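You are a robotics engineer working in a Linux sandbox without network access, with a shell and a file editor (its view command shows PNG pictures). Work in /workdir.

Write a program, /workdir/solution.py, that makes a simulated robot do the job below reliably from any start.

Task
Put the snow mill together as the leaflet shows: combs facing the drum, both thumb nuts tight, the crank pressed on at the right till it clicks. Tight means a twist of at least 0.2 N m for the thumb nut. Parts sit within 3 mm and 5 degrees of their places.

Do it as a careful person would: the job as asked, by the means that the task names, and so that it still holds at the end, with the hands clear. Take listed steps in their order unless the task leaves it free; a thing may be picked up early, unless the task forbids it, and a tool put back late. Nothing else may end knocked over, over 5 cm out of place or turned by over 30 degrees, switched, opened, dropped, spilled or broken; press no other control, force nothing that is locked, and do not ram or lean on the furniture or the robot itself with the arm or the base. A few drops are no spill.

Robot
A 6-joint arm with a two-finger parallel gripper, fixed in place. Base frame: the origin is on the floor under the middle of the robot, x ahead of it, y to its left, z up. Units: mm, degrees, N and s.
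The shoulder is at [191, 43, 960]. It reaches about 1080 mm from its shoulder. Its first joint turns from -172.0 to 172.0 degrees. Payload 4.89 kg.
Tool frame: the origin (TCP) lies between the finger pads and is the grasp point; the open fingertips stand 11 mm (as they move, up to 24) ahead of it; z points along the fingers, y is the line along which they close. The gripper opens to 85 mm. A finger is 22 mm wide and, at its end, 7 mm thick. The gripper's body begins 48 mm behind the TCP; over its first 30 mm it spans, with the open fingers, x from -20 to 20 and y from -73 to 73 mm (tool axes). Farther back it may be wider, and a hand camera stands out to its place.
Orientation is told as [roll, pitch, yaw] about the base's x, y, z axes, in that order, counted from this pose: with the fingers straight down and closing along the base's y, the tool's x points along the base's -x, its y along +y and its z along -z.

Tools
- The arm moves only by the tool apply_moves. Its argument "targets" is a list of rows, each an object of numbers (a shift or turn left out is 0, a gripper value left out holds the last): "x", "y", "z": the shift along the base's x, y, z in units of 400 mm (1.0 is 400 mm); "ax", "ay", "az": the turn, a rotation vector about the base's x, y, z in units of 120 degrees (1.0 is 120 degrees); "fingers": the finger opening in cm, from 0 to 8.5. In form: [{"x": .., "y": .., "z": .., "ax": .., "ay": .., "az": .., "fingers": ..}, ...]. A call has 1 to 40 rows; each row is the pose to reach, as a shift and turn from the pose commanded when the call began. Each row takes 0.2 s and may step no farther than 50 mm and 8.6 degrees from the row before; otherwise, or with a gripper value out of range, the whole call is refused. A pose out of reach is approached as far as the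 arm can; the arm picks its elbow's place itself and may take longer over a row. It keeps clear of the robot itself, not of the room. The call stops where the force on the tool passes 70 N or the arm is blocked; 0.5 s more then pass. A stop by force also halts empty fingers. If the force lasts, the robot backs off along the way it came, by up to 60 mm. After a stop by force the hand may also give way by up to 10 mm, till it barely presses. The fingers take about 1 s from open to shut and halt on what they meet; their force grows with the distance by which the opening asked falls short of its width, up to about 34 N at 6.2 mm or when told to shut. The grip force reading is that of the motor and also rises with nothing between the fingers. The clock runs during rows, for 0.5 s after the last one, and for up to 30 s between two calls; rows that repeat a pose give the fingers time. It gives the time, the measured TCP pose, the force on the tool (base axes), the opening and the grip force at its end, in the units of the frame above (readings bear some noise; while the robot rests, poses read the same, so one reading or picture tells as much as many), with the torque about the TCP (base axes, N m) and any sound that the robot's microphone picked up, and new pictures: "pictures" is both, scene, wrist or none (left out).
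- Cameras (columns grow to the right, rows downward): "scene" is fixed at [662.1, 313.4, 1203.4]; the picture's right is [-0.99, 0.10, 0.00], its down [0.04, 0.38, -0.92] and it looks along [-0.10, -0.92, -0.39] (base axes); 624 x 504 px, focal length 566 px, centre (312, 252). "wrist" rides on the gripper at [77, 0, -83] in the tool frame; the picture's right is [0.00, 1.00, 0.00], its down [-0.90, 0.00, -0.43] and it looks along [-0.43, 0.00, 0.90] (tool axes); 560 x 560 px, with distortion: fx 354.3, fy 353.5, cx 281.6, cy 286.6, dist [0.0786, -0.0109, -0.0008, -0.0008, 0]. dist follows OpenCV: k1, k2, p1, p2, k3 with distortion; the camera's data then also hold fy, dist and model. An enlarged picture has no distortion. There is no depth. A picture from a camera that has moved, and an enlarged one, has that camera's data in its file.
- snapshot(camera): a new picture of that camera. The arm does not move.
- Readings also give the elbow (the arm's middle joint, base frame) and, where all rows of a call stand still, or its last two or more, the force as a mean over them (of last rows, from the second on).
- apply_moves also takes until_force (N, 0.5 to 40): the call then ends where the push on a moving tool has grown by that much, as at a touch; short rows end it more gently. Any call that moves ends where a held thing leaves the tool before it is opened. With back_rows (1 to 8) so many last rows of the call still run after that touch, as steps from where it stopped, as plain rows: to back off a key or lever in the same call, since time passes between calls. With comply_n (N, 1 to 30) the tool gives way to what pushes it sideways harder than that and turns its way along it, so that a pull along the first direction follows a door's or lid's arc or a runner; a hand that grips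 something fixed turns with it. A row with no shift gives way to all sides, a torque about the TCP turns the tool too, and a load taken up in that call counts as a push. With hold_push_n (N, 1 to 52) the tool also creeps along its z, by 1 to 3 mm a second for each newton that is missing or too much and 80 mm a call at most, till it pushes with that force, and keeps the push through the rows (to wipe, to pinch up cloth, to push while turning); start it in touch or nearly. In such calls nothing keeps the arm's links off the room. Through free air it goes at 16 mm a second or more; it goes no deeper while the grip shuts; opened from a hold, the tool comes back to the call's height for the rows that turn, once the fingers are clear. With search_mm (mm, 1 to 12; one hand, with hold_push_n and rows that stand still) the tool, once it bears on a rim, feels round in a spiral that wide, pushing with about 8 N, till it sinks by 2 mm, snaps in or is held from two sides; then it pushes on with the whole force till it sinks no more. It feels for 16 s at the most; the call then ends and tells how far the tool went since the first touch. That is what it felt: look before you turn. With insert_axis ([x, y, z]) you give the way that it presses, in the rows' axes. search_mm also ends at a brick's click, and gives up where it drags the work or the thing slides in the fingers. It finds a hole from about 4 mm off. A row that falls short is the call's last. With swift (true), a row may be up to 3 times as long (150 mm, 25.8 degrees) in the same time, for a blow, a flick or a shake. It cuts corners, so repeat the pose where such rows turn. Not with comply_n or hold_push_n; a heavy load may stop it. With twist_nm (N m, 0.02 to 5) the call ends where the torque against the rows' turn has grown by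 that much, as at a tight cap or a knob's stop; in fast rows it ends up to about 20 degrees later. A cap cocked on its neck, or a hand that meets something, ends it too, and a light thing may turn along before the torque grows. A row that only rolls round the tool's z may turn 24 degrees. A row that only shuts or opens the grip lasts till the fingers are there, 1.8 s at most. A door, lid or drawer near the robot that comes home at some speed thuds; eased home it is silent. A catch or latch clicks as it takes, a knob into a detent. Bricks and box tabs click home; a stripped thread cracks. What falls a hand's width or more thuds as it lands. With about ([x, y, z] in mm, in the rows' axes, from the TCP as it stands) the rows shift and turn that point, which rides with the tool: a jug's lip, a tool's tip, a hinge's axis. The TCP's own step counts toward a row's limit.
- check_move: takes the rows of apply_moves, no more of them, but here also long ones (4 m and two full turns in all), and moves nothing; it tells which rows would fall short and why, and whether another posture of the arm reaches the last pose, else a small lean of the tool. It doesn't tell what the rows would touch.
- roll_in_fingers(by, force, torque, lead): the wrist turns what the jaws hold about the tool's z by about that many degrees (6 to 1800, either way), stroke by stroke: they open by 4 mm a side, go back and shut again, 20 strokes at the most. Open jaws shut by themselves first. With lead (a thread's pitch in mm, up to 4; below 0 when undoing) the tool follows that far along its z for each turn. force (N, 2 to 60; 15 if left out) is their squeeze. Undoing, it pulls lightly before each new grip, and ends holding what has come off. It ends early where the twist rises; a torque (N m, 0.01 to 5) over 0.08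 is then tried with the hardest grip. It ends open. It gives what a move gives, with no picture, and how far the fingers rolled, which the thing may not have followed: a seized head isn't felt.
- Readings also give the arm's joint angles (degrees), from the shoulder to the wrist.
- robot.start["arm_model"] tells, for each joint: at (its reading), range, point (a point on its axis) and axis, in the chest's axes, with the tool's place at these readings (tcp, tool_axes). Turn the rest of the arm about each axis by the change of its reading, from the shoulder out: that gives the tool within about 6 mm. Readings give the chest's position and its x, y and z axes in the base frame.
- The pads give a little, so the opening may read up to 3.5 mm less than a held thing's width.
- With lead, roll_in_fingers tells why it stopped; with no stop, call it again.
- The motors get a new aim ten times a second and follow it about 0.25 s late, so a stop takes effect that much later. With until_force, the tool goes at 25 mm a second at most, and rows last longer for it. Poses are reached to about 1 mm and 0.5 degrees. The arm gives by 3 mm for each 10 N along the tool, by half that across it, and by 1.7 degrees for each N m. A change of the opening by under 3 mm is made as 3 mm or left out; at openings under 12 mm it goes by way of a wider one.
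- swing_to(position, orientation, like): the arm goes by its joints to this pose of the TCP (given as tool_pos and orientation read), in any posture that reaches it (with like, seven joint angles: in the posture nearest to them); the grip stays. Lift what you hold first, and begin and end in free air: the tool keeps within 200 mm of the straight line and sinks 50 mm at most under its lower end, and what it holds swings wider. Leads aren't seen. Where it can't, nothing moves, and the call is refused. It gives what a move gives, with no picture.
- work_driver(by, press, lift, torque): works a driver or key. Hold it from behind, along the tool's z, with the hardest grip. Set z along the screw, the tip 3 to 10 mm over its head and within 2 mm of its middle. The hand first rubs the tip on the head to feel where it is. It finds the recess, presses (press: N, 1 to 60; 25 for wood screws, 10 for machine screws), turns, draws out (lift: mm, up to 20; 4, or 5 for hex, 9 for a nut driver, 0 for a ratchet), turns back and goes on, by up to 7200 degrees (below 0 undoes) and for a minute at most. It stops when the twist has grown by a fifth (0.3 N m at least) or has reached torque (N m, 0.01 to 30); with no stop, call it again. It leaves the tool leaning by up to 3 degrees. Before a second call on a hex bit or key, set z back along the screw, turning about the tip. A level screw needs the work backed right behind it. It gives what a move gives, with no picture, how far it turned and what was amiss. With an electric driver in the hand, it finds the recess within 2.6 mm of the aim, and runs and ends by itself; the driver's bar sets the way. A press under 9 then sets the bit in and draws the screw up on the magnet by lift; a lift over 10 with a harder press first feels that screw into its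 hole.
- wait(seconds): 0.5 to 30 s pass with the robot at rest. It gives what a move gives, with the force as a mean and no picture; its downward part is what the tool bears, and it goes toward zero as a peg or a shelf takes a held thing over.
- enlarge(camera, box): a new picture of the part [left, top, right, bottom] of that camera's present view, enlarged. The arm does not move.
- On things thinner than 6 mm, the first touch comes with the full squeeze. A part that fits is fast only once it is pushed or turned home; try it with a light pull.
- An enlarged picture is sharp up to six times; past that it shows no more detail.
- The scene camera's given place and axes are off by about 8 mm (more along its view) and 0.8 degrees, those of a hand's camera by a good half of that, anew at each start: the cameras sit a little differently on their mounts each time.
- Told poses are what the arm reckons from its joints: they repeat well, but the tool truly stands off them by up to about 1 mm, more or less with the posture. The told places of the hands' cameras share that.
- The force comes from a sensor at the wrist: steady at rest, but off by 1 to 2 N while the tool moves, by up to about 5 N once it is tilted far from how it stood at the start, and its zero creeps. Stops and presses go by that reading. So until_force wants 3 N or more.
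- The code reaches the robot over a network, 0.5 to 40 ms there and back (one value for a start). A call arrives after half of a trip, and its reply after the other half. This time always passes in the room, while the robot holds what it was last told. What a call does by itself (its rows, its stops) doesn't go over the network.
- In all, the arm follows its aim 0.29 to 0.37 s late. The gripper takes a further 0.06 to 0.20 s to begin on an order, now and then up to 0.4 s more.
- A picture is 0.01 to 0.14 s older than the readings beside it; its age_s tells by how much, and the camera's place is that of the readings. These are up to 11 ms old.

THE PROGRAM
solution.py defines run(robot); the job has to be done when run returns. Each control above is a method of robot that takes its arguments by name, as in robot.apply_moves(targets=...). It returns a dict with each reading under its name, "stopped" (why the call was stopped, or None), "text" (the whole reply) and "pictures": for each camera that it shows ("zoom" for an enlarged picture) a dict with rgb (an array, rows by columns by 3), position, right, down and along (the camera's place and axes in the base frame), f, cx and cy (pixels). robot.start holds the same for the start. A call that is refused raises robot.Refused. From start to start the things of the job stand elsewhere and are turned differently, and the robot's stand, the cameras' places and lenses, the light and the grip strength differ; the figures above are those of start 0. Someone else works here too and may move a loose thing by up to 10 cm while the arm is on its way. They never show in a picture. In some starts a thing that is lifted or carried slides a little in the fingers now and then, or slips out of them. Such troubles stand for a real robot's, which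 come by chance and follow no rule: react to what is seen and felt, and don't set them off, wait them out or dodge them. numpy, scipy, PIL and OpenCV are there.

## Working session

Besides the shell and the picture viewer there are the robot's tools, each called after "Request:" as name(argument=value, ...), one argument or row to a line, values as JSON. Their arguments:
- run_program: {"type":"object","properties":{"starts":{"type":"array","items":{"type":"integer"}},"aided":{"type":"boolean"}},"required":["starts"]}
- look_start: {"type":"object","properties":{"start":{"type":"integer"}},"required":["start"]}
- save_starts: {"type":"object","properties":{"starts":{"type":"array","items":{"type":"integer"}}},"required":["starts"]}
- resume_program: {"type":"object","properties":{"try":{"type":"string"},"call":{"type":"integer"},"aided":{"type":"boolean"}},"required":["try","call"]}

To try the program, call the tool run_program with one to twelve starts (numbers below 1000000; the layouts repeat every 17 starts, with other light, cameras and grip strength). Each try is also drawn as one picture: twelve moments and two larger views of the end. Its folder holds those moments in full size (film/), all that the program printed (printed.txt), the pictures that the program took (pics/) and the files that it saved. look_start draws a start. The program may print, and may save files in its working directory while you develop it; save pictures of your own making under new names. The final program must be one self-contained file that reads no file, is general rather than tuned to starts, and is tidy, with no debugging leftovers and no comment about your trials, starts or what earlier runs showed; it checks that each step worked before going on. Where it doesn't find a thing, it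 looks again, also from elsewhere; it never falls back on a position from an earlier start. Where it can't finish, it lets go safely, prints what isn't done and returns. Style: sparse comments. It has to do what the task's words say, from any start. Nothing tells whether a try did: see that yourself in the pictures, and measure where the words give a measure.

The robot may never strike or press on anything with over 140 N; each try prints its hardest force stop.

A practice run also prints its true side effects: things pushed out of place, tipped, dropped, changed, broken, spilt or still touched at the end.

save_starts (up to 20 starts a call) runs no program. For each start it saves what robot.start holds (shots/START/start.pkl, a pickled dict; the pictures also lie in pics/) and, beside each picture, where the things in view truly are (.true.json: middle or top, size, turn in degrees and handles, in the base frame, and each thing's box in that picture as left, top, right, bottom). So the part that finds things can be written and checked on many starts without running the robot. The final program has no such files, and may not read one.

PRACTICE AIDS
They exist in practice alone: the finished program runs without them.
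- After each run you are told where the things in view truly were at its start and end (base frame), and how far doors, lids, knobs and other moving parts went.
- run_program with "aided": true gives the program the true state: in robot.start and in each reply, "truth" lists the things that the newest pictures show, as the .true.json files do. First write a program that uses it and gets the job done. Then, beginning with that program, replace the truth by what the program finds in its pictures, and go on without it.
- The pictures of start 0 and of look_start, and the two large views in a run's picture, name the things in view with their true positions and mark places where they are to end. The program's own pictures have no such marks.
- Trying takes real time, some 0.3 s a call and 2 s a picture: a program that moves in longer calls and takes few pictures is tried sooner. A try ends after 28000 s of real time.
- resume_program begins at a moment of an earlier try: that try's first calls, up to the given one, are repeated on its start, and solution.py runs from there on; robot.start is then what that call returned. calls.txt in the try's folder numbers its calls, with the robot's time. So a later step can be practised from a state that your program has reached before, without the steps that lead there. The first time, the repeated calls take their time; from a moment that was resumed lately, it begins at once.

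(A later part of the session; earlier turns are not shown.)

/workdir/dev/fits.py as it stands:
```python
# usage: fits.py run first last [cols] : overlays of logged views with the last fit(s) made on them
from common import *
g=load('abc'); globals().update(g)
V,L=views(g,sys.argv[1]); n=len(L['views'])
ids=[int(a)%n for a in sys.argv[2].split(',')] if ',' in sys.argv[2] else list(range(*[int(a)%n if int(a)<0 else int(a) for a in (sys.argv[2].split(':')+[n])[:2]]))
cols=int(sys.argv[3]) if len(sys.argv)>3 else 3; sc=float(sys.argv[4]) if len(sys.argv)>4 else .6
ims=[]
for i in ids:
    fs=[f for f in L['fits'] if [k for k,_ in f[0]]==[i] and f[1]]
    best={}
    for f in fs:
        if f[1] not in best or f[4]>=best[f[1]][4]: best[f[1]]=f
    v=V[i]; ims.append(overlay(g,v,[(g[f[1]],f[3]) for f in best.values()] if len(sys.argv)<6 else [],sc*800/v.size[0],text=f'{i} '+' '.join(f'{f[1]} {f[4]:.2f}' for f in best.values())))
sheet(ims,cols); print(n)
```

Request:
run_program(
  starts=[0,2,4,6,7,9,10,11,12,13,14,16],
)

```text
start 0: the program ran to its end; ended at 1625 s after 877 calls; force stops 0; side effects: none; picture: runs/023_start0/film.png
truly, at the start (base frame, mm): snow screen middle [646.0, -267.0, 751.0], turned -97.0 degrees; snow drawer middle [756.0, -569.0, 766.0], turned -155.0 degrees; brass bearing middle [670.0, -425.0, 748.0], turned -57.0 degrees; bearing keeper middle [739.0, -391.0, 750.0], turned 155.0 degrees; steel comb middle [457.0, -439.0, 770.0], turned 162.0 degrees; brass bearing middle [676.0, -683.0, 748.0], turned 47.0 degrees; bearing keeper middle [837.0, -455.0, 750.0], turned 129.0 degrees; steel comb middle [359.0, -514.0, 770.0], turned 154.0 degrees; toothed drum middle [255.0, -593.0, 773.0], turned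 123.0 degrees; mill hopper middle [502.0, -763.0, 765.0], turned -126.0 degrees; hopper lid middle [327.0, -705.0, 756.0], turned -121.0 degrees; thumb nut middle [569.0, -450.0, 749.0], turned -160.0 degrees; thumb nut middle [446.0, -519.0, 749.0], turned 1.0 degrees; mill crank middle [422.0, -620.0, 751.0], turned -125.0 degrees; drum rest middle [262.0, -587.0, 757.0], turned -147.0 degrees
truly, at the end (base frame, mm): snow screen middle [582.0, -567.0, 817.0], turned -135.0 degrees; snow drawer middle [583.0, -569.0, 772.0], turned -135.0 degrees; bearing keeper middle [623.0, -543.0, 850.0], turned -135.0 degrees; brass bearing middle [623.0, -543.0, 832.0], turned -135.0 degrees; toothed drum middle [585.0, -581.0, 840.0], turned 135.0 degrees; mill hopper middle [590.0, -576.0, 885.0], turned -135.0 degrees; hopper lid middle [591.0, -576.0, 918.0], turned -135.0 degrees; thumb nut middle [562.0, -494.0, 873.0], turned 170.0 degrees; thumb nut middle [619.0, -658.0, 873.0], turned -20.0 degrees; mill crank middle [527.0, -641.0, 808.0], turned -44.0 degrees; leaflet middle [805.0, -782.0, 873.0], turned -136.0 degrees; drum rest middle [262.0, -587.0, 757.0], turned -147.0 degrees
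cpu 58

start 2: the program ran to its end; ended at 1460 s after 862 calls; force stops 0; side effects: none; picture: runs/023_start2/film.png
truly, at the start (base frame, mm): snow screen middle [556.0, -205.0, 751.0], turned -46.0 degrees; snow drawer middle [684.0, -353.0, 766.0], turned 18.0 degrees; brass bearing middle [298.0, -414.0, 748.0], turned 21.0 degrees; bearing keeper middle [603.0, -425.0, 750.0], turned -49.0 degrees; steel comb middle [445.0, -351.0, 770.0], turned -31.0 degrees; brass bearing middle [631.0, -239.0, 748.0], turned 152.0 degrees; bearing keeper middle [494.0, -291.0, 750.0], turned -47.0 degrees; steel comb middle [357.0, -375.0, 770.0], turned -11.0 degrees; toothed drum middle [129.0, -581.0, 773.0], turned 129.0 degrees; mill hopper middle [367.0, -799.0, 765.0], turned -61.0 degrees; hopper lid middle [252.0, -697.0, 756.0], turned -138.0 degrees; thumb nut middle [417.0, -424.0, 749.0], turned 77.0 degrees; thumb nut middle [372.0, -488.0, 749.0], turned -3.0 degrees; mill crank middle [358.0, -614.0, 751.0], turned -132.0 degrees; turntable platter middle [785.0, -191.0, 756.0], turned 45.0 degrees
truly, at the end (base frame, mm): snow screen middle [476.0, -532.0, 817.0], turned -135.0 degrees; snow drawer middle [478.0, -534.0, 772.0], turned -135.0 degrees; bearing keeper middle [452.0, -573.0, 850.0], turned 45.0 degrees; brass bearing middle [452.0, -573.0, 832.0], turned -135.0 degrees; toothed drum middle [479.0, -546.0, 840.0], turned 135.0 degrees; mill hopper middle [484.0, -540.0, 885.0], turned 45.0 degrees; hopper lid middle [484.0, -541.0, 918.0], turned -135.0 degrees; thumb nut middle [456.0, -459.0, 873.0], turned 180.0 degrees; thumb nut middle [513.0, -623.0, 873.0], turned -15.0 degrees; mill crank middle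 [420.0, -605.0, 808.0], turned -44.0 degrees; leaflet middle [706.0, -645.0, 873.0], turned -143.0 degrees; drum rest middle [135.0, -575.0, 757.0], turned -141.0 degrees
cpu 50

start 4: the program ran to its end; ended at 587 s after 441 calls; force stops 0; side effects: sm comb1 on the floor; picture: runs/023_start4/film.png
truly, at the start (base frame, mm): snow screen middle [620.0, -494.0, 751.0], turned -127.0 degrees; snow drawer middle [736.0, -612.0, 766.0], turned -147.0 degrees; brass bearing middle [590.0, -335.0, 748.0], turned -126.0 degrees; bearing keeper middle [573.0, -569.0, 750.0], turned 144.0 degrees; steel comb middle [424.0, -531.0, 770.0], turned -132.0 degrees; brass bearing middle [666.0, -354.0, 748.0], turned -98.0 degrees; bearing keeper middle [842.0, -485.0, 750.0], turned 52.0 degrees; steel comb middle [346.0, -612.0, 770.0], turned -135.0 degrees; toothed drum middle [218.0, -720.0, 773.0], turned 129.0 degrees; mill hopper middle [435.0, -913.0, 765.0], turned -50.0 degrees; hopper lid middle [289.0, -837.0, 756.0], turned 44.0 degrees; thumb nut middle [512.0, -513.0, 749.0], turned -29.0 degrees; thumb nut middle [426.0, -590.0, 749.0], turned 43.0 degrees; mill crank middle [375.0, -756.0, 751.0], turned -130.0 degrees
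truly, at the end (base frame, mm): snow screen middle [546.0, -674.0, 817.0], turned -135.0 degrees; snow drawer middle [548.0, -675.0, 772.0], turned -135.0 degrees; brass bearing middle [523.0, -715.0, 832.0], turned -135.0 degrees; bearing keeper middle [573.0, -569.0, 750.0], turned 144.0 degrees; steel comb middle [572.0, -698.0, 848.0], turned 45.0 degrees; brass bearing middle [588.0, -650.0, 832.0], turned -135.0 degrees; bearing keeper middle [842.0, -485.0, 750.0], turned 52.0 degrees; toothed drum middle [218.0, -720.0, 773.0], turned 129.0 degrees; mill hopper middle [435.0, -913.0, 765.0], turned -50.0 degrees; hopper lid middle [289.0, -837.0, 756.0], turned 44.0 degrees; thumb nut middle [512.0, -513.0, 749.0], turned -29.0 degrees; thumb nut middle [484.0, -442.0, 749.0], turned 59.0 degrees; mill crank middle [375.0, -756.0, 751.0], turned -130.0 degrees; drum rest middle [224.0, -714.0, 757.0], turned -141.0 degrees
   ! the comb is no longer there (call 285, view 42)
   ! the arm stopped short: stopped in row 6: the held thing left the tool; the commanded pose is now the measured one (call 353, view 49)
   ! the comb slipped out of the fingers (call 353, view 49)
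   ! the comb is no longer there (call 400, view 60)
   ! no way to bring the comb to the mill (call 441, view 70)
   ! no way to bring the comb to the mill (call 441, view 70)
   ! no way to bring the comb to the mill (call 441, view 70)
   ! no way to bring the comb to the mill (call 441, view 70)
   ! no way to bring the comb to the mill (call 441, view 70)
FAILED Failed('no way to bring the comb to the mill') [('run', 1706), ('_nattempt', 1774), ('attempt', 1699), ('attempt', 1696), ('drop_in', 1575), ('fetch', 1401)]
cpu 76

start 6: the program ran to its end; ended at 1193 s after 892 calls; force stops 0; side effects: none; picture: runs/023_start6/film.png
truly, at the start (base frame, mm): snow screen middle [689.0, -215.0, 751.0], turned 110.0 degrees; snow drawer middle [846.0, -313.0, 766.0], turned 24.0 degrees; brass bearing middle [380.0, -316.0, 748.0], turned -39.0 degrees; bearing keeper middle [510.0, -537.0, 750.0], turned -17.0 degrees; steel comb middle [539.0, -163.0, 770.0], turned 145.0 degrees; brass bearing middle [668.0, -573.0, 748.0], turned 174.0 degrees; bearing keeper middle [779.0, -417.0, 750.0], turned -51.0 degrees; steel comb middle [475.0, -312.0, 770.0], turned -53.0 degrees; toothed drum middle [269.0, -449.0, 773.0], turned 126.0 degrees; mill hopper middle [450.0, -673.0, 765.0], turned 26.0 degrees; hopper lid middle [323.0, -529.0, 756.0], turned -134.0 degrees; thumb nut middle [550.0, -264.0, 749.0], turned -41.0 degrees; thumb nut middle [456.0, -392.0, 749.0], turned 49.0 degrees; mill crank middle [409.0, -452.0, 751.0], turned -129.0 degrees; drum rest middle [276.0, -443.0, 757.0], turned -144.0 degrees
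truly, at the end (base frame, mm): snow screen middle [582.0, -426.0, 817.0], turned -135.0 degrees; snow drawer middle [584.0, -428.0, 772.0], turned -135.0 degrees; bearing keeper middle [623.0, -402.0, 858.0], turned -135.0 degrees; steel comb middle [607.0, -451.0, 848.0], turned 45.0 degrees; brass bearing middle [623.0, -402.0, 832.0], turned -135.0 degrees; bearing keeper middle [557.0, -467.0, 850.0], turned -135.0 degrees; steel comb middle [574.0, -418.0, 848.0], turned -135.0 degrees; toothed drum middle [585.0, -440.0, 840.0], turned 135.0 degrees; mill hopper middle [450.0, -673.0, 765.0], turned 26.0 degrees; hopper lid middle [323.0, -529.0, 756.0], turned -134.0 degrees; thumb nut middle [550.0, -264.0, 749.0], turned -41.0 degrees; thumb nut middle [456.0, -392.0, 749.0], turned 49.0 degrees; mill crank middle [409.0, -452.0, 751.0], turned -129.0 degrees; drum rest middle [275.0, -443.0, 757.0], turned -144.0 degrees
truly, parts that move: light switch rocker turns from -7 (shut) to 7 (open) degrees: 7 at the start, 7 to 7 on the way, 7 at the end
   ! the comb is no longer there (call 72, view 18)
   ! the drawer does not slide in (call 199, view 34)
   ! the drawer lies otherwise than thought (call 215, view 36)
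   ! the drawer does not slide in (call 271, view 40)
   ! the drawer lies otherwise than thought (call 287, view 42)
   ! the arm stopped short: stopped in row 4: the held thing left the tool; the commanded pose is now the measured one (call 430, view 55)
   ! the bearing slipped out of the fingers (call 430, view 55)
   ! the keeper does not sit right (call 673, view 83)
   ! the keeper is not in its place (call 738, view 89)
   ! not found: keeper (call 827, view 111)
   ! no way to bring the keeper to the mill (call 892, view 127)
   ! no way to bring the keeper to the mill (call 892, view 127)
   ! no way to bring the keeper to the mill (call 892, view 127)
   ! no way to bring the keeper to the mill (call 892, view 127)
   ! no way to bring the keeper to the mill (call 892, view 127)
FAILED Failed('no way to bring the keeper to the mill') [('run', 1706), ('_nattempt', 1774), ('attempt', 1699), ('attempt', 1696), ('drop_in', 1575), ('fetch', 1401)]
cpu 115

start 7: the program ran to its end; ended at 1428 s after 859 calls; force stops 0; side effects: none; picture: runs/023_start7/film.png
truly, at the start (base frame, mm): snow screen middle [587.0, -331.0, 751.0], turned -30.0 degrees; snow drawer middle [656.0, -587.0, 766.0], turned -57.0 degrees; brass bearing middle [272.0, -580.0, 748.0], turned 6.0 degrees; bearing keeper middle [335.0, -512.0, 750.0], turned 90.0 degrees; steel comb middle [517.0, -466.0, 770.0], turned 150.0 degrees; brass bearing middle [602.0, -488.0, 748.0], turned 129.0 degrees; bearing keeper middle [702.0, -440.0, 750.0], turned 101.0 degrees; steel comb middle [367.0, -559.0, 770.0], turned -132.0 degrees; toothed drum middle [212.0, -676.0, 773.0], turned 143.0 degrees; mill hopper middle [494.0, -832.0, 765.0], turned 149.0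 degrees; hopper lid middle [292.0, -807.0, 756.0], turned -118.0 degrees; thumb nut middle [446.0, -498.0, 749.0], turned -117.0 degrees; thumb nut middle [394.0, -609.0, 749.0], turned 23.0 degrees; mill crank middle [345.0, -699.0, 751.0], turned -139.0 degrees; speed knob middle [813.0, -71.0, 750.0], turned 45.0 degrees
truly, at the end (base frame, mm): snow screen middle [511.0, -638.0, 817.0], turned -135.0 degrees; snow drawer middle [513.0, -640.0, 772.0], turned -135.0 degrees; brass bearing middle [487.0, -680.0, 832.0], turned 45.0 degrees; bearing keeper middle [487.0, -680.0, 850.0], turned 45.0 degrees; toothed drum middle [514.0, -652.0, 840.0], turned 135.0 degrees; mill hopper middle [520.0, -647.0, 885.0], turned 45.0 degrees; hopper lid middle [520.0, -647.0, 918.0], turned -135.0 degrees; thumb nut middle [548.0, -729.0, 873.0], turned -132.0 degrees; thumb nut middle [491.0, -565.0, 873.0], turned 31.0 degrees; mill crank middle [456.0, -711.0, 808.0], turned -44.0 degrees; leaflet middle [782.0, -813.0, 873.0], turned -135.0 degrees; drum rest middle [217.0, -668.0, 757.0], turned -127.0 degrees
   ! something lies where the thumb nut was to be put down (call 89, view 19)
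   ! the comb is no longer there (call 107, view 21)
cpu 50

start 9: the program ran to its end; ended at 983 s after 769 calls; force stops 0; side effects: none; picture: runs/023_start9/film.png
truly, at the start (base frame, mm): snow screen middle [346.0, -304.0, 751.0], turned 2.0 degrees; snow drawer middle [439.0, -409.0, 766.0], turned -36.0 degrees; brass bearing middle [308.0, -426.0, 748.0], turned 70.0 degrees; bearing keeper middle [449.0, -592.0, 750.0], turned 42.0 degrees; steel comb middle [213.0, -377.0, 770.0], turned -161.0 degrees; brass bearing middle [360.0, -462.0, 748.0], turned 6.0 degrees; bearing keeper middle [378.0, -647.0, 750.0], turned 124.0 degrees; steel comb middle [115.0, -471.0, 770.0], turned 118.0 degrees; toothed drum middle [38.0, -555.0, 773.0], turned 134.0 degrees; mill hopper middle [226.0, -788.0, 765.0], turned -131.0 degrees; hopper lid middle [48.0, -713.0, 756.0], turned -117.0 degrees; thumb nut middle [200.0, -503.0, 749.0], turned 50.0 degrees; thumb nut middle [164.0, -648.0, 749.0], turned -126.0 degrees; mill crank middle [114.0, -585.0, 751.0], turned -133.0 degrees
truly, at the end (base frame, mm): snow screen middle [299.0, -567.0, 817.0], turned -135.0 degrees; snow drawer middle [301.0, -569.0, 772.0], turned -135.0 degrees; brass bearing middle [340.0, -543.0, 832.0], turned 45.0 degrees; bearing keeper middle [275.0, -609.0, 850.0], turned 45.0 degrees; steel comb middle [291.0, -560.0, 848.0], turned -135.0 degrees; brass bearing middle [275.0, -609.0, 832.0], turned 45.0 degrees; bearing keeper middle [340.0, -543.0, 858.0], turned 45.0 degrees; steel comb middle [324.0, -592.0, 848.0], turned 45.0 degrees; toothed drum middle [302.0, -582.0, 840.0], turned 135.0 degrees; mill hopper middle [226.0, -788.0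, 765.0], turned -131.0 degrees; hopper lid middle [48.0, -713.0, 756.0], turned -117.0 degrees; thumb nut middle [421.0, -519.0, 749.0], turned 75.0 degrees; thumb nut middle [164.0, -648.0, 749.0], turned -126.0 degrees; mill crank middle [114.0, -585.0, 751.0], turned -133.0 degrees; drum rest middle [44.0, -548.0, 757.0], turned -135.0 degrees
truly, parts that move: light switch rocker turns from -7 (shut) to 7 (open) degrees: 7 at the start, 7 to 7 on the way, 7 at the end
   ! the keeper does not sit right (call 485, view 59)
   ! the keeper does not go in (call 555, view 62)
   ! the keeper does not sit right (call 610, view 69)
   ! the keeper does not sit right (call 658, view 75)
   ! the keeper is not in its place (call 704, view 81)
   ! no way to bring the keeper to the mill (call 769, view 97)
   ! no way to bring the keeper to the mill (call 769, view 97)
   ! no way to bring the keeper to the mill (call 769, view 97)
FAILED Failed('no way to bring the keeper to the mill') [('run', 1706), ('_nattempt', 1774), ('attempt', 1699), ('attempt', 1696), ('drop_in', 1575), ('fetch', 1401)]
cpu 76

start 10: the program ran to its end; ended at 1434 s after 854 calls; force stops 0; side effects: none; picture: runs/023_start10/film.png
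truly, at the start (base frame, mm): snow screen middle [646.0, -436.0, 751.0], turned 121.0 degrees; snow drawer middle [820.0, -492.0, 766.0], turned 30.0 degrees; brass bearing middle [385.0, -456.0, 748.0], turned 38.0 degrees; bearing keeper middle [719.0, -519.0, 750.0], turned -89.0 degrees; steel comb middle [498.0, -460.0, 770.0], turned -144.0 degrees; brass bearing middle [545.0, -383.0, 748.0], turned -27.0 degrees; bearing keeper middle [703.0, -237.0, 750.0], turned 91.0 degrees; steel comb middle [360.0, -505.0, 770.0], turned -23.0 degrees; toothed drum middle [226.0, -618.0, 773.0], turned 135.0 degrees; mill hopper middle [398.0, -784.0, 765.0], turned -40.0 degrees; hopper lid middle [280.0, -716.0, 756.0], turned -136.0 degrees; thumb nut middle [577.0, -508.0, 749.0], turned -60.0 degrees; thumb nut middle [423.0, -556.0, 749.0], turned 63.0 degrees; mill crank middle [375.0, -638.0, 751.0], turned -145.0 degrees; drum rest middle [232.0, -611.0, 757.0], turned -135.0 degrees
truly, at the end (base frame, mm): snow screen middle [547.0, -602.0, 817.0], turned -135.0 degrees; snow drawer middle [548.0, -605.0, 772.0], turned -135.0 degrees; brass bearing middle [523.0, -644.0, 832.0], turned 45.0 degrees; bearing keeper middle [523.0, -644.0, 850.0], turned -135.0 degrees; toothed drum middle [550.0, -618.0, 840.0], turned 135.0 degrees; mill hopper middle [555.0, -611.0, 885.0], turned 45.0 degrees; hopper lid middle [555.0, -612.0, 918.0], turned -135.0 degrees; thumb nut middle [527.0, -530.0, 873.0], turned -60.0 degrees; thumb nut middle [583.0, -694.0, 873.0], turned 63.0 degrees; mill crank middle [492.0, -677.0, 808.0], turned -42.0 degrees; leaflet middle [695.0, -891.0, 873.0], turned -137.0 degrees; drum rest middle [232.0, -611.0, 757.0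], turned -135.0 degrees
cpu 56

start 11: the program ran to its end; ended at 1441 s after 822 calls; force stops 0; side effects: none; picture: runs/023_start11/film.png
truly, at the start (base frame, mm): snow screen middle [582.0, -213.0, 751.0], turned 151.0 degrees; snow drawer middle [677.0, -494.0, 766.0], turned -33.0 degrees; brass bearing middle [308.0, -385.0, 748.0], turned -30.0 degrees; bearing keeper middle [391.0, -556.0, 750.0], turned 58.0 degrees; steel comb middle [462.0, -325.0, 770.0], turned -110.0 degrees; brass bearing middle [395.0, -312.0, 748.0], turned 145.0 degrees; bearing keeper middle [623.0, -419.0, 750.0], turned 64.0 degrees; steel comb middle [329.0, -420.0, 770.0], turned -135.0 degrees; toothed drum middle [215.0, -505.0, 773.0], turned 142.0 degrees; mill hopper middle [467.0, -677.0, 765.0], turned -120.0 degrees; hopper lid middle [248.0, -620.0, 756.0], turned -144.0 degrees; thumb nut middle [540.0, -329.0, 749.0], turned -36.0 degrees; thumb nut middle [392.0, -431.0, 749.0], turned -117.0 degrees; mill crank middle [332.0, -517.0, 751.0], turned -132.0 degrees; drum rest middle [219.0, -498.0, 757.0], turned -128.0 degrees
truly, at the end (base frame, mm): snow screen middle [511.0, -497.0, 817.0], turned -135.0 degrees; snow drawer middle [513.0, -498.0, 772.0], turned -135.0 degrees; brass bearing middle [553.0, -473.0, 832.0], turned 45.0 degrees; bearing keeper middle [553.0, -473.0, 850.0], turned 45.0 degrees; toothed drum middle [514.0, -511.0, 840.0], turned 135.0 degrees; mill hopper middle [519.0, -505.0, 885.0], turned -135.0 degrees; hopper lid middle [519.0, -505.0, 918.0], turned -135.0 degrees; thumb nut middle [491.0, -424.0, 873.0], turned -69.0 degrees; thumb nut middle [548.0, -588.0, 873.0], turned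 -138.0 degrees; mill crank middle [456.0, -570.0, 808.0], turned -44.0 degrees; leaflet middle [734.0, -719.0, 873.0], turned -134.0 degrees; drum rest middle [219.0, -498.0, 757.0], turned -128.0 degrees
   ! the drawer is no longer there (call 100, view 20)
cpu 45

start 12: the program ran to its end; ended at 575 s after 410 calls; force stops 0; side effects: sm screen is still touched; picture: runs/023_start12/film.png
truly, at the start (base frame, mm): snow screen middle [809.0, -345.0, 751.0], turned 44.0 degrees; snow drawer middle [913.0, -446.0, 766.0], turned -134.0 degrees; brass bearing middle [861.0, -297.0, 748.0], turned 44.0 degrees; bearing keeper middle [821.0, -541.0, 750.0], turned 11.0 degrees; steel comb middle [562.0, -376.0, 770.0], turned 12.0 degrees; brass bearing middle [777.0, -434.0, 748.0], turned 37.0 degrees; bearing keeper middle [735.0, -476.0, 750.0], turned -128.0 degrees; steel comb middle [505.0, -499.0, 770.0], turned 125.0 degrees; toothed drum middle [350.0, -562.0, 773.0], turned 137.0 degrees; mill hopper middle [576.0, -744.0, 765.0], turned 33.0 degrees; hopper lid middle [362.0, -692.0, 756.0], turned -123.0 degrees; thumb nut middle [641.0, -424.0, 749.0], turned -85.0 degrees; thumb nut middle [580.0, -461.0, 749.0], turned -129.0 degrees; mill crank middle [465.0, -586.0, 751.0], turned -128.0 degrees
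truly, at the end (base frame, mm): snow screen middle [588.0, -502.0, 818.0], turned -135.0 degrees; snow drawer middle [654.0, -569.0, 772.0], turned -135.0 degrees; brass bearing middle [861.0, -297.0, 748.0], turned 44.0 degrees; bearing keeper middle [821.0, -541.0, 750.0], turned 11.0 degrees; steel comb middle [562.0, -376.0, 770.0], turned 12.0 degrees; brass bearing middle [777.0, -434.0, 748.0], turned 37.0 degrees; bearing keeper middle [735.0, -476.0, 750.0], turned -128.0 degrees; toothed drum middle [350.0, -562.0, 773.0], turned 137.0 degrees; mill hopper middle [576.0, -744.0, 765.0], turned 33.0 degrees; hopper lid middle [362.0, -692.0, 756.0], turned -123.0 degrees; thumb nut middle [641.0, -424.0, 749.0], turned -85.0 degrees; thumb nut middle [660.0, -349.0, 749.0], turned -93.0 degrees; mill crank middle [465.0, -586.0, 751.0], turned -128.0 degrees; drum rest middle [355.0, -554.0, 757.0], turned -133.0 degrees; leaflet middle [856.0, -793.0, 873.0], turned -136.0 degrees
   ! the screen does not slide in (call 248, view 29)
   ! the screen does not slide in (call 287, view 32)
   ! no place to put the screen down (call 289, view 32)
   ! the screen does not slide in (call 328, view 35)
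   ! no place to put the screen down (call 330, view 35)
   ! the screen does not slide in (call 369, view 38)
   ! no place to put the screen down (call 371, view 38)
   ! the screen does not slide in (call 410, view 41)
FAILED Failed('the screen does not slide in') [('run', 1706), ('_nattempt', 1774), ('attempt', 1699), ('attempt', 1696), ('slide_in', 1542)]
cpu 34

start 13: the program ran to its end; ended at 514 s after 354 calls; force stops 0; side effects: none; picture: runs/023_start13/film.png
truly, at the start (base frame, mm): snow screen middle [575.0, -222.0, 751.0], turned -51.0 degrees; snow drawer middle [777.0, -376.0, 766.0], turned -50.0 degrees; brass bearing middle [643.0, -383.0, 748.0], turned 139.0 degrees; bearing keeper middle [543.0, -316.0, 750.0], turned -144.0 degrees; steel comb middle [514.0, -355.0, 770.0], turned 132.0 degrees; brass bearing middle [591.0, -360.0, 748.0], turned -31.0 degrees; bearing keeper middle [385.0, -428.0, 750.0], turned -158.0 degrees; steel comb middle [441.0, -368.0, 770.0], turned 133.0 degrees; toothed drum middle [219.0, -577.0, 773.0], turned 127.0 degrees; mill hopper middle [443.0, -713.0, 765.0], turned 140.0 degrees; hopper lid middle [269.0, -657.0, 756.0], turned -130.0 degrees; thumb nut middle [649.0, -443.0, 749.0], turned -130.0 degrees; thumb nut middle [438.0, -451.0, 749.0], turned -46.0 degrees; mill crank middle [382.0, -579.0, 751.0], turned -117.0 degrees
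truly, at the end (base frame, mm): snow screen middle [547.0, -531.0, 817.0], turned -135.0 degrees; snow drawer middle [548.0, -533.0, 772.0], turned -135.0 degrees; brass bearing middle [588.0, -508.0, 832.0], turned -135.0 degrees; bearing keeper middle [543.0, -316.0, 750.0], turned -144.0 degrees; bearing keeper middle [385.0, -428.0, 750.0], turned -158.0 degrees; steel comb middle [441.0, -368.0, 770.0], turned 133.0 degrees; toothed drum middle [219.0, -577.0, 773.0], turned 127.0 degrees; mill hopper middle [443.0, -713.0, 765.0], turned 140.0 degrees; hopper lid middle [269.0, -657.0, 756.0], turned -130.0 degrees; thumb nut middle [649.0, -443.0, 749.0], turned -130.0 degrees; thumb nut middle [653.0, -300.0, 749.0], turned -32.0 degrees; mill crank middle [382.0, -579.0, 751.0], turned -117.0 degrees; drum rest middle [226.0, -571.0, 757.0], turned -143.0 degrees
   ! the comb is no longer there (call 262, view 36)
   ! the comb is no longer there (call 345, view 51)
   ! no way to bring the comb to the mill (call 354, view 53)
   ! no way to bring the comb to the mill (call 354, view 53)
   ! no way to bring the comb to the mill (call 354, view 53)
   ! no way to bring the comb to the mill (call 354, view 53)
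   ! no way to bring the comb to the mill (call 354, view 53)
   ! no way to bring the comb to the mill (call 354, view 53)
   ! no way to bring the comb to the mill (call 354, view 53)
FAILED Failed('no way to bring the comb to the mill') [('run', 1706), ('_nattempt', 1774), ('attempt', 1699), ('attempt', 1696), ('drop_in', 1575), ('fetch', 1401)]
cpu 64

start 14: the program ran to its end; ended at 558 s after 387 calls; force stops 0; side effects: none; picture: runs/023_start14/film.png
truly, at the start (base frame, mm): snow screen middle [596.0, -368.0, 751.0], turned 44.0 degrees; snow drawer middle [760.0, -447.0, 766.0], turned 40.0 degrees; brass bearing middle [521.0, -264.0, 748.0], turned 107.0 degrees; bearing keeper middle [568.0, -464.0, 750.0], turned -160.0 degrees; steel comb middle [400.0, -462.0, 770.0], turned 145.0 degrees; brass bearing middle [439.0, -347.0, 748.0], turned -41.0 degrees; bearing keeper middle [611.0, -205.0, 750.0], turned 53.0 degrees; steel comb middle [261.0, -520.0, 770.0], turned 142.0 degrees; toothed drum middle [173.0, -620.0, 773.0], turned 151.0 degrees; mill hopper middle [421.0, -769.0, 765.0], turned 77.0 degrees; hopper lid middle [242.0, -700.0, 756.0], turned -122.0 degrees; thumb nut middle [430.0, -427.0, 749.0], turned 135.0 degrees; thumb nut middle [361.0, -504.0, 749.0], turned 107.0 degrees; mill crank middle [341.0, -630.0, 751.0], turned -139.0 degrees
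truly, at the end (base frame, mm): snow screen middle [511.0, -567.0, 817.0], turned -135.0 degrees; snow drawer middle [513.0, -569.0, 772.0], turned -135.0 degrees; brass bearing middle [552.0, -544.0, 832.0], turned 45.0 degrees; bearing keeper middle [568.0, -464.0, 750.0], turned -160.0 degrees; steel comb middle [536.0, -593.0, 848.0], turned 45.0 degrees; brass bearing middle [487.0, -609.0, 832.0], turned 45.0 degrees; bearing keeper middle [611.0, -205.0, 750.0], turned 53.0 degrees; steel comb middle [261.0, -520.0, 770.0], turned 142.0 degrees; toothed drum middle [173.0, -620.0, 773.0], turned 151.0 degrees; mill hopper middle [421.0, -769.0, 765.0], turned 77.0 degrees; hopper lid middle [242.0, -700.0, 756.0], turned -122.0 degrees; thumb nut middle [647.0, -503.0, 749.0], turned 129.0 degrees; thumb nut middle [361.0, -504.0, 749.0], turned 107.0 degrees; mill crank middle [341.0, -630.0, 751.0], turned -139.0 degrees; leaflet middle [734.0, -791.0, 873.0], turned -135.0 degrees; drum rest middle [176.0, -612.0, 757.0], turned -119.0 degrees
   ! the comb is no longer there (call 72, view 18)
   ! something lies where the thumb nut was to be put down (call 165, view 32)
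   ! no way to bring the comb to the mill (call 387, view 53)
   ! no way to bring the comb to the mill (call 387, view 53)
   ! no way to bring the comb to the mill (call 387, view 53)
   ! no way to bring the comb to the mill (call 387, view 53)
   ! no way to bring the comb to the mill (call 387, view 53)
   ! no way to bring the comb to the mill (call 387, view 53)
   ! no way to bring the comb to the mill (call 387, view 53)
   ! no way to bring the comb to the mill (call 387, view 53)
FAILED Failed('no way to bring the comb to the mill') [('run', 1706), ('_nattempt', 1774), ('attempt', 1699), ('attempt', 1696), ('drop_in', 1575), ('fetch', 1401)]
cpu 56

start 16: the program ran to its end; ended at 815 s after 603 calls; force stops 0; side effects: none; picture: runs/023_start16/film.png
truly, at the start (base frame, mm): snow screen middle [532.0, -250.0, 751.0], turned -118.0 degrees; snow drawer middle [630.0, -522.0, 766.0], turned -36.0 degrees; brass bearing middle [505.0, -687.0, 748.0], turned 121.0 degrees; bearing keeper middle [630.0, -393.0, 750.0], turned -174.0 degrees; steel comb middle [431.0, -384.0, 770.0], turned -75.0 degrees; brass bearing middle [531.0, -465.0, 748.0], turned -136.0 degrees; bearing keeper middle [734.0, -479.0, 750.0], turned 111.0 degrees; steel comb middle [248.0, -444.0, 770.0], turned 16.0 degrees; toothed drum middle [175.0, -549.0, 773.0], turned 137.0 degrees; mill hopper middle [337.0, -800.0, 765.0], turned 90.0 degrees; hopper lid middle [170.0, -696.0, 756.0], turned -97.0 degrees; thumb nut middle [312.0, -476.0, 749.0], turned -47.0 degrees; thumb nut middle [334.0, -531.0, 749.0], turned 15.0 degrees; mill crank middle [262.0, -609.0, 751.0], turned -116.0 degrees; turntable platter middle [749.0, -226.0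, 756.0], turned 45.0 degrees
truly, at the end (base frame, mm): snow screen middle [440.0, -568.0, 817.0], turned -135.0 degrees; snow drawer middle [442.0, -569.0, 772.0], turned -135.0 degrees; brass bearing middle [482.0, -544.0, 832.0], turned -135.0 degrees; bearing keeper middle [482.0, -544.0, 858.0], turned -135.0 degrees; steel comb middle [432.0, -560.0, 848.0], turned -135.0 degrees; brass bearing middle [416.0, -609.0, 832.0], turned -135.0 degrees; bearing keeper middle [416.0, -609.0, 850.0], turned 45.0 degrees; steel comb middle [466.0, -592.0, 848.0], turned 45.0 degrees; toothed drum middle [444.0, -582.0, 840.0], turned 135.0 degrees; mill hopper middle [337.0, -800.0, 765.0], turned 90.0 degrees; hopper lid middle [170.0, -696.0, 756.0], turned -97.0 degrees; thumb nut middle [294.0, -675.0, 749.0], turned -37.0 degrees; thumb nut middle [506.0, -378.0, 749.0], turned 32.0 degrees; mill crank middle [262.0, -609.0, 751.0], turned -116.0 degrees; drum rest middle [180.0, -541.0, 757.0], turned -133.0 degrees
   ! the keeper is not in its place (call 514, view 62)
   ! no way to bring the keeper to the mill (call 603, view 84)
   ! no way to bring the keeper to the mill (call 603, view 84)
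   ! no way to bring the keeper to the mill (call 603, view 84)
   ! no way to bring the keeper to the mill (call 603, view 84)
   ! no way to bring the keeper to the mill (call 603, view 84)
   ! no way to bring the keeper to the mill (call 603, view 84)
   ! no way to bring the keeper to the mill (call 603, view 84)
FAILED Failed('no way to bring the keeper to the mill') [('run', 1706), ('_nattempt', 1774), ('attempt', 1699), ('attempt', 1696), ('drop_in', 1575), ('fetch', 1401)]
cpu 92
```

```bash
cd /workdir && for s in 6 9 16; do echo "#### $s"; cut -c1-130 runs/023_start$s/log.txt | awk '/== step 8 /{p=1} p' | grep -v "^   ~\|review" | head -19; done; echo; for s in 0 2 7 10 11; do awk '/== step 7 /{p=1} /== step 9 /{p=0} p' runs/023_start$s/log.txt | grep "fetch\|lower" | cut -c1-80; done
```

```text
#### 6
  == step 8 call 623 view 77
fetch keeper 0.8 0 35.2
  locate keeper 0.6 [ 0.33 -0.29  0.11 -0.   -0.   -0.13]
  grip keeper 19.2 19.2 [ 0.4  0.1 -0.4]
  regard [0.58 0.51] [-0.01  0.    0.72 -0.1   0.26  0.08] [ 0.87  0.15 -0.17]
  mill [ 0.33 -0.07  0.53 -0.05 -0.02 -0.05] 0.84
  lower [0. 0.] [ 0.09 -0.17 16.93  0.15  0.28 -0.26]
  lower [-0.55  0.  ] [-0.36 -0.24  9.13  0.15 -0.22 -0.26]
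  confirm keeper [-0.58 -0.03  7.57 -0.39 -1.54  0.08] 0.71 0.49
  confirm keeper [ 0.6   0.3   6.81 -0.31 -3.35  0.32] 0.56 0.51
  confirm keeper [-0.58  0.07  7.88 -0.06 -1.55  0.06] 0.68 0.44
   ! the keeper does not sit right (call 673, view 83)
fetch keeper 0.3 2 35.2
  locate keeper 0.52 [ 0.11 -0.13 -0.03 -0.   -0.   -0.08]
  grip keeper 19.5 19.2 [-1.9 -1.3  0.5]
  regard [0.53 0.44] [-0.46 -0.02  0.19  0.38  1.06 -0.45] [0.25 0.65 0.22]
  mill [ 0.09 -0.17  0.3  -0.04 -0.02 -0.09] 0.82
  lower [0. 0.] [-0.19 -0.19 19.59 -0.08  0.09  0.1 ]
  lower [-0.55  0.  ] [-0.04 -0.47 19.39 -0.08  0.09 -0.3 ]
#### 9
  == step 8 call 412 view 51
park keeper [-140.  -40.    0.    0.    0.    0.] 27.9
  locate keeper 0.36 [-0.21  0.75  0.06  0.    0.    0.25]
  grip keeper 19.1 19.2 [-1.1  0.2  1.4]
  regard [0.67 0.6 ] [ 0.01 -0.   -0.36  0.35  0.24 -0.01] [-0.04  1.17  0.86]
fetch keeper 0.1 0 35.2
  locate keeper 0.48 [ 0.58  0.25  0.18 -0.   -0.    0.25]
  grip keeper 19.1 19.2 [-0.2  0.3  0.8]
  regard [0.54 0.49] [-0.22 -0.02 -0.48 -0.2   0.35 -0.12] [-0.24  0.61  0.78]
  mill [ 0.19  0.11  0.56 -0.04 -0.01 -0.  ] 0.81
  lower [0. 0.] [-0.14 -0.32  8.64 -0.1   0.17  0.24]
  confirm keeper [-0.44 -0.02  7.95 -0.28 -1.71  0.13] 0.76 0.44
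  confirm keeper [ 0.05  0.13  6.93 -0.12 -0.65  0.5 ] 0.5 0.38
  confirm keeper [-0.62  0.08  7.96  0.02 -1.41  0.06] 0.66 0.43
   ! the keeper does not sit right (call 485, view 59)
fetch keeper 0.3 1 35.2
  locate keeper 0.5 [-0.   -0.53 -0.01 -0.   -0.   -0.03]
  grip keeper 19.6 19.2 [-1.6 -1.6  1.3]
  regard [0.49 0.42] [-0.53  0.04  0.13  0.43  0.72 -0.46] [0.07 0.51 1.08]
#### 16
  == step 8 call 469 view 56
fetch keeper 0.1 0 35.2
  locate keeper 0.53 [-0.66  0.6   0.01  0.    0.    0.  ]
  grip keeper 19.2 19.2 [0.5 0.1 0.1]
  regard [0.47 0.43] [-0.59 -0.03  0.08  0.12  0.34 -0.13] [-0.24  0.04  0.07]
  mill [ 0.27 -0.01  0.33 -0.05 -0.   -0.01] 0.77
  lower [0. 0.] [ 0.25 -0.06  9.03 -0.01  0.25 -0.09]
  confirm keeper [-0.92 -0.07  7.4  -0.23 -1.01  0.26] 0.65 0.36
  confirm keeper [-0.18  0.23  6.16 -0.42 -0.79  0.36] 0.48 0.39
  confirm keeper [  0.29   0.06 -13.84  -0.12   0.26  -0.17] 0.32 0.17
   ! the keeper is not in its place (call 514, view 62)
   ! no way to bring the keeper to the mill (call 603, view 84)
   ! no way to bring the keeper to the mill (call 603, view 84)
   ! no way to bring the keeper to the mill (call 603, view 84)
   ! no way to bring the keeper to the mill (call 603, view 84)
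   ! no way to bring the keeper to the mill (call 603, view 84)
   ! no way to bring the keeper to the mill (call 603, view 84)
   ! no way to bring the keeper to the mill (call 603, view 84)
FAILED Failed('no way to bring the keeper to the mill') [('run', 1706), ('_nattempt', 1774), ('attempt', 1699), ('attempt', 1696),

fetch keeper 0.3 0 35.2
  lower [0. 0.] [-0.29 -0.11  4.36 -0.13  0.11 -0.23]
fetch keeper 0.3 0 35.2
  lower [0. 0.] [-0.25  0.12 16.67 -0.16  0.2   0.09]
  lower [-0.55  0.  ] [-0.04  0.45  4.97 -0.26  0.   -0.31]
fetch keeper 0.4 0 35.2
  lower [0. 0.] [-0.17  0.    5.03 -0.09 -0.04  0.41]
fetch keeper 0.4 0 35.2
  lower [0. 0.] [ 0.35  0.3   4.16  0.13  0.01 -0.12]
fetch keeper 0.3 0 35.2
  lower [0. 0.] [-0.6   0.26  4.32 -0.15  0.24  0.16]
fetch keeper 0.2 0 35.2
  lower [0. 0.] [ 0.26 -0.32  4.17 -0.01 -0.13 -0.17]
fetch keeper 0.1 0 35.2
  lower [0. 0.] [-0.14  0.2   4.42  0.23  0.03 -0.1 ]
fetch keeper 0.1 0 35.2
  lower [0. 0.] [ 0.52  0.42  4.65  0.2  -0.07  0.13]
fetch keeper 0.1 0 35.2
  lower [0. 0.] [-0.06  0.14  4.92 -0.03  0.28  0.26]
fetch keeper 0.1 0 35.2
  lower [0. 0.] [-0.13  0.17  4.09  0.31 -0.3   0.07]
```

```bash
cd /workdir/dev && python fits.py 023_start16 57,58,59,60,61,3 3 0.52
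```

```text
84
```

View /workdir/v/t.png

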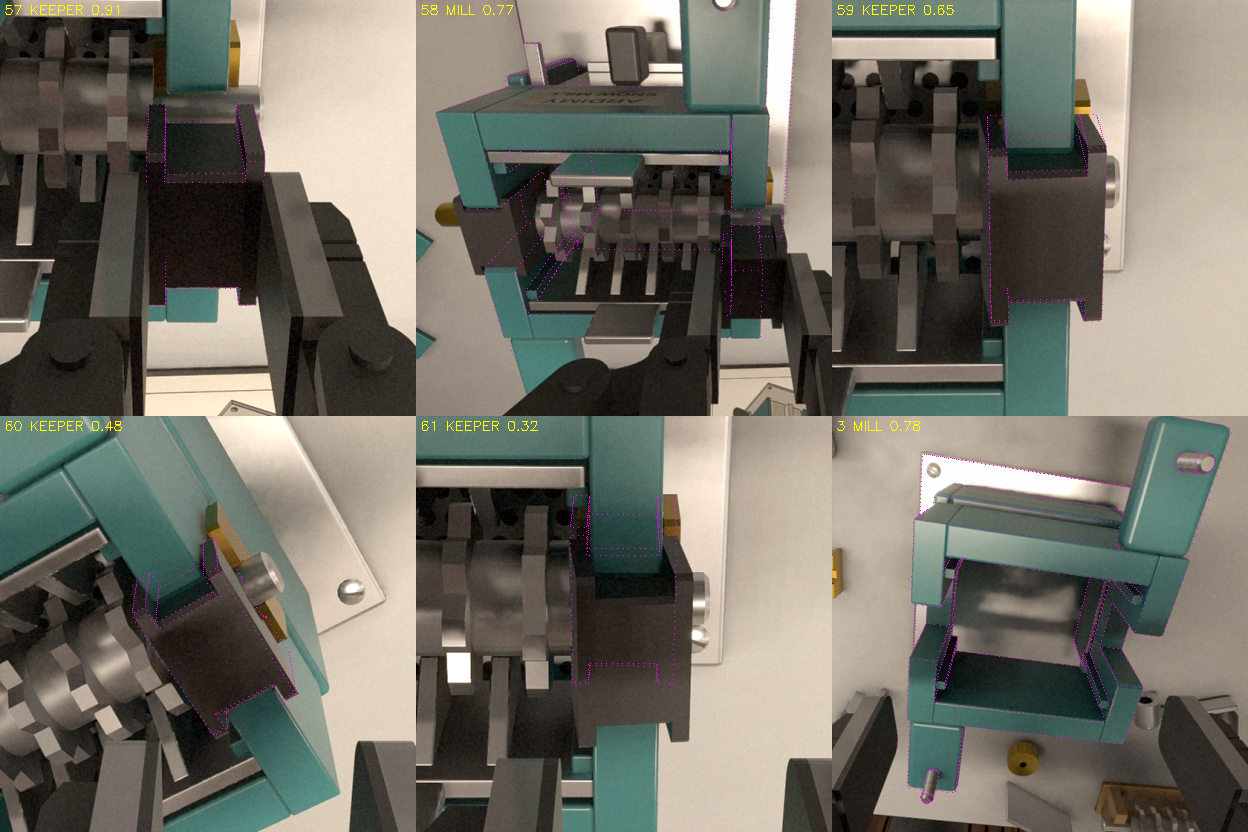

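```bash
cd /workdir && for s in 6 9 16 0 2 7 10 11; do echo "# $s $(awk '/== step 6 /{p=1} /== step 7 /{p=0} p' runs/023_start$s/log.txt | grep "regard\|lower\|confirm" | tail -3| cut -c1-64 | tr '\n' ' ')"; awk '/== step 2 /{p=1} /== step 4 /{p=0} p' runs/023_start$s/log.txt | grep "confirm" | cut -c18-36 | tr '\n' ' '; echo; done; echo "### 12"; cut -c1-130 runs/023_start12/log.txt | awk '/== step 1 /{p=1} p' | grep -v "^   ~\|review" | head -24; echo "### 6";  cut -c1-130 runs/023_start6/log.txt | awk '/fetch drawer/{p=1} /== step 1 /{p=0} p' | grep -v "^   ~\|review" | head -50
```

```text
# 6   regard [0.5  0.45] [-0.2   0.04 -0.04 -0.06  0.09  0.07] [-0.1   lower [0. 0.] [ 0.33 -0.18  0.29 -0.07  0.01  0.1 ]   confirm drum [ 0.29 -0.29 -0.53  0.03  0.14 -0.17] 0.82 0.4 
 [-0.59 -0.13  0.3   [ 0.01 -0.07  0.37 
# 9   regard [0.46 0.41] [-0.24  0.02  0.11  0.02 -0.37  0.07] [-0.3   lower [0. 0.] [ 0.13  0.31  0.12  0.22 -0.06 -0.12]   confirm drum [-0.06  0.02 -0.12  0.02 -0.06 -0.18] 0.8 0.41 
 [-0.15 -0.19  0.39  [ 0.41 -0.15  0.49 
# 16   regard [0.42 0.39] [ 0.02  0.01 -0.15 -0.11 -0.01 -0.25] [-0.6   lower [0. 0.] [-0.07  0.51 -0.14 -0.15  0.07 -0.06]   confirm drum [-0.01  0.13 -0.35  0.   -0.02 -0.21] 0.79 0.35 
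 [ 0.28 -0.13  0.43  [ 0.31  0.04  0.55 
# 0   regard [0.48 0.42] [-0.21 -0.    0.19  0.01 -0.02  0.25] [ 0.3   lower [0. 0.] [-0.22 -0.27  0.14 -0.56  0.02 -0.03]   confirm drum [-0.14 -0.42 -0.5   0.01  0.12  0.02] 0.74 0.39 
 [-0.11 -0.44  0.03  [ 0.14 -0.25  0.23 
# 2   regard [0.48 0.45] [-0.68  0.07  0.14  0.07 -0.52  0.04] [-0.3   lower [0. 0.] [ 0.57  0.08  0.18 -0.04 -0.06  0.14]   confirm drum [ 0.78 -0.02 -0.28  0.08  0.14  0.27] 0.78 0.38 
 [-0.89 -0.3   0.49  [ 0.37 -0.13  0.58 
# 7   regard [0.43 0.39] [-0.3   0.02 -0.26 -0.01 -0.23  0.06] [ 0.1   lower [0. 0.] [-0.07 -0.27  0.1   0.17 -0.2  -0.07]   confirm drum [-0.19 -0.15 -0.38  0.02 -0.09 -0.03] 0.74 0.39 
 [-0.14 -0.55 -0.15  [-0.41  0.08  0.47 
# 10   regard [0.54 0.49] [-0.44  0.03 -0.06  0.05 -0.38 -0.2 ] [-0.1   lower [0. 0.] [ 0.47 -0.11  0.21  0.01 -0.21 -0.14]   confirm drum [ 0.41  0.04 -0.19  0.   -0.05 -0.19] 0.83 0.35 
 [-0.23 -0.09  0.45  [-0.02 -0.37  0.15 
# 11   regard [0.49 0.48] [-0.22  0.05  0.14  0.22 -0.23 -0.02] [-0.1   lower [0. 0.] [ 0.14  0.48  0.16  0.28 -0.13  0.09]   confirm drum [ 0.33  0.15 -0.21  0.05  0.    0.17] 0.79 0.43 
 [-0.35 -0.05  0.42  [-0.19 -0.22  0.51 
### 12
  == step 1 call 188 view 25
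fetch screen 8.3 0 27.2
  locate screen 0.68 [-0.04  1.24 -0.44 -0.02  0.    0.17]
  grip screen 12.0 11.2 [-0.7  0.1  0. ]
  regard [0.24 0.18] [ 0.65 -0.03  0.22 -0.04 -0.25  0.04] [-0.07  0.28 -0.53]
  regard [0.19 0.19] [-7.22  0.1  -7.99  0.01 14.46  0.05] [-0.55  0.08 -0.49]
  mill [-0.12 -0.27 -0.03 -0.   -0.    0.01] 1.0
  slid 0 0 29.7
  slid 0 1.2 29.7
  slid 1.2 0.6 29.7
  slid -1.2 0.6 29.9
  slid 0 -1.2 29.7
  slid 0 2.4 29.6
   ! the screen does not slide in (call 248, view 29)
  regard [0.23 0.16] [ 0.    0.03  0.01  0.01 -0.    0.03] [-0.49 -0.47 -2.47]
  regard [0.24 0.13] [-0.01 -0.07 -0.   -0.03 -0.03  0.02] [-0.32  0.03 -1.6 ]
  mill [-0.26 -0.33 -0.05  0.    0.   -0.03] 0.73
  slid 0 0 29.6
  slid 0 1.2 29.9
  slid 1.2 0.6 29.8
  slid -1.2 0.6 29.6
  slid 0 -1.2 29.9
  slid 0 2.4 29.8
   ! the screen does not slide in (call 287, view 32)
### 6
fetch drawer 8.0 0 28
  locate drawer 0.73 [-0.02  0.46  0.1  -0.01 -0.   -0.05]
  grip drawer 12.2 12 [-0.1  0.8 -0.2]
  regard [0.22 0.31] [-5.86  0.08  4.93 -0.12  0.64 -0.17] [ 0.21  0.44 -0.34]
  regard [0.37 0.36] [-0.04  0.03 -0.05 -0.14  0.25 -0.02] [-0.53  0.61 -1.33]
  mill [ 0.  0.  0.  0.  0. -0.] 0.0
  slid 0 0 41.7
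  slid 0 1.2 41.7
  slid 1.2 0.6 41.9
  slid -1.2 0.6 42.1
  slid 0 -1.2 41.7
  slid 0 2.4 41.7
   ! the drawer does not slide in (call 199, view 34)
  regard [0.4  0.36] [ 0.19 -0.05 -0.08  0.   -0.65 -0.01] [-0.25  1.01 -0.34]
fetch drawer 7.2 0 28
  locate drawer 0.68 [ 0.09 -4.45  0.05 -0.01  0.   -0.33]
   ! the drawer lies otherwise than thought (call 215, view 36)
fetch drawer 7.2 0 28
  locate drawer 0.78 [-0.33 -2.56  0.22 -0.01  0.    0.03]
  grip drawer 12.2 12 [-0.3  0.6 -0.1]
  regard [0.26 0.38] [-6.97 -0.02  5.91  0.01  1.01 -0.19] [ 0.72  0.48 -1.12]
  regard [0.44 0.39] [ 0.16  0.09 -0.22 -0.33  0.3   0.06] [ 0.56 -0.15 -1.02]
  mill [ 0.  0.  0.  0.  0. -0.] 0.0
  slid 0 0 40.7
  slid 0 1.2 40.7
  slid 1.2 0.6 40.6
  slid -1.2 0.6 40.6
  slid 0 -1.2 40.9
  slid 0 2.4 40.8
   ! the drawer does not slide in (call 271, view 40)
  regard [0.44 0.43] [-0.06 -0.1   0.    0.15 -0.34 -0.02] [ 1.04  0.3  -0.65]
fetch drawer 7.2 0 28
  locate drawer 0.69 [ 0.31 -5.35  0.12 -0.01  0.   -0.2 ]
   ! the drawer lies otherwise than thought (call 287, view 42)
fetch drawer 7.2 0 28
  locate drawer 0.78 [ 0.23 -2.76 -0.07 -0.02  0.   -0.01]
  grip drawer 12.2 12 [-0.2 -0.5  0.5]
  regard [0.23 0.32] [-5.63  0.1   4.02 -0.08  0.67 -0.26] [ 0.33  1.23 -0.66]
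  regard [0.39 0.37] [-0.    0.03 -0.04 -0.11 -0.08  0.  ] [ 1.15  0.61 -1.65]
  mill [ 0.  0.  0.  0.  0. -0.] 0.0
  slid 0 0 42.9
  slid 0 1.2 0.8
  push 35 0.6853842498143915 [-1.7  0.5 -1.4]
```

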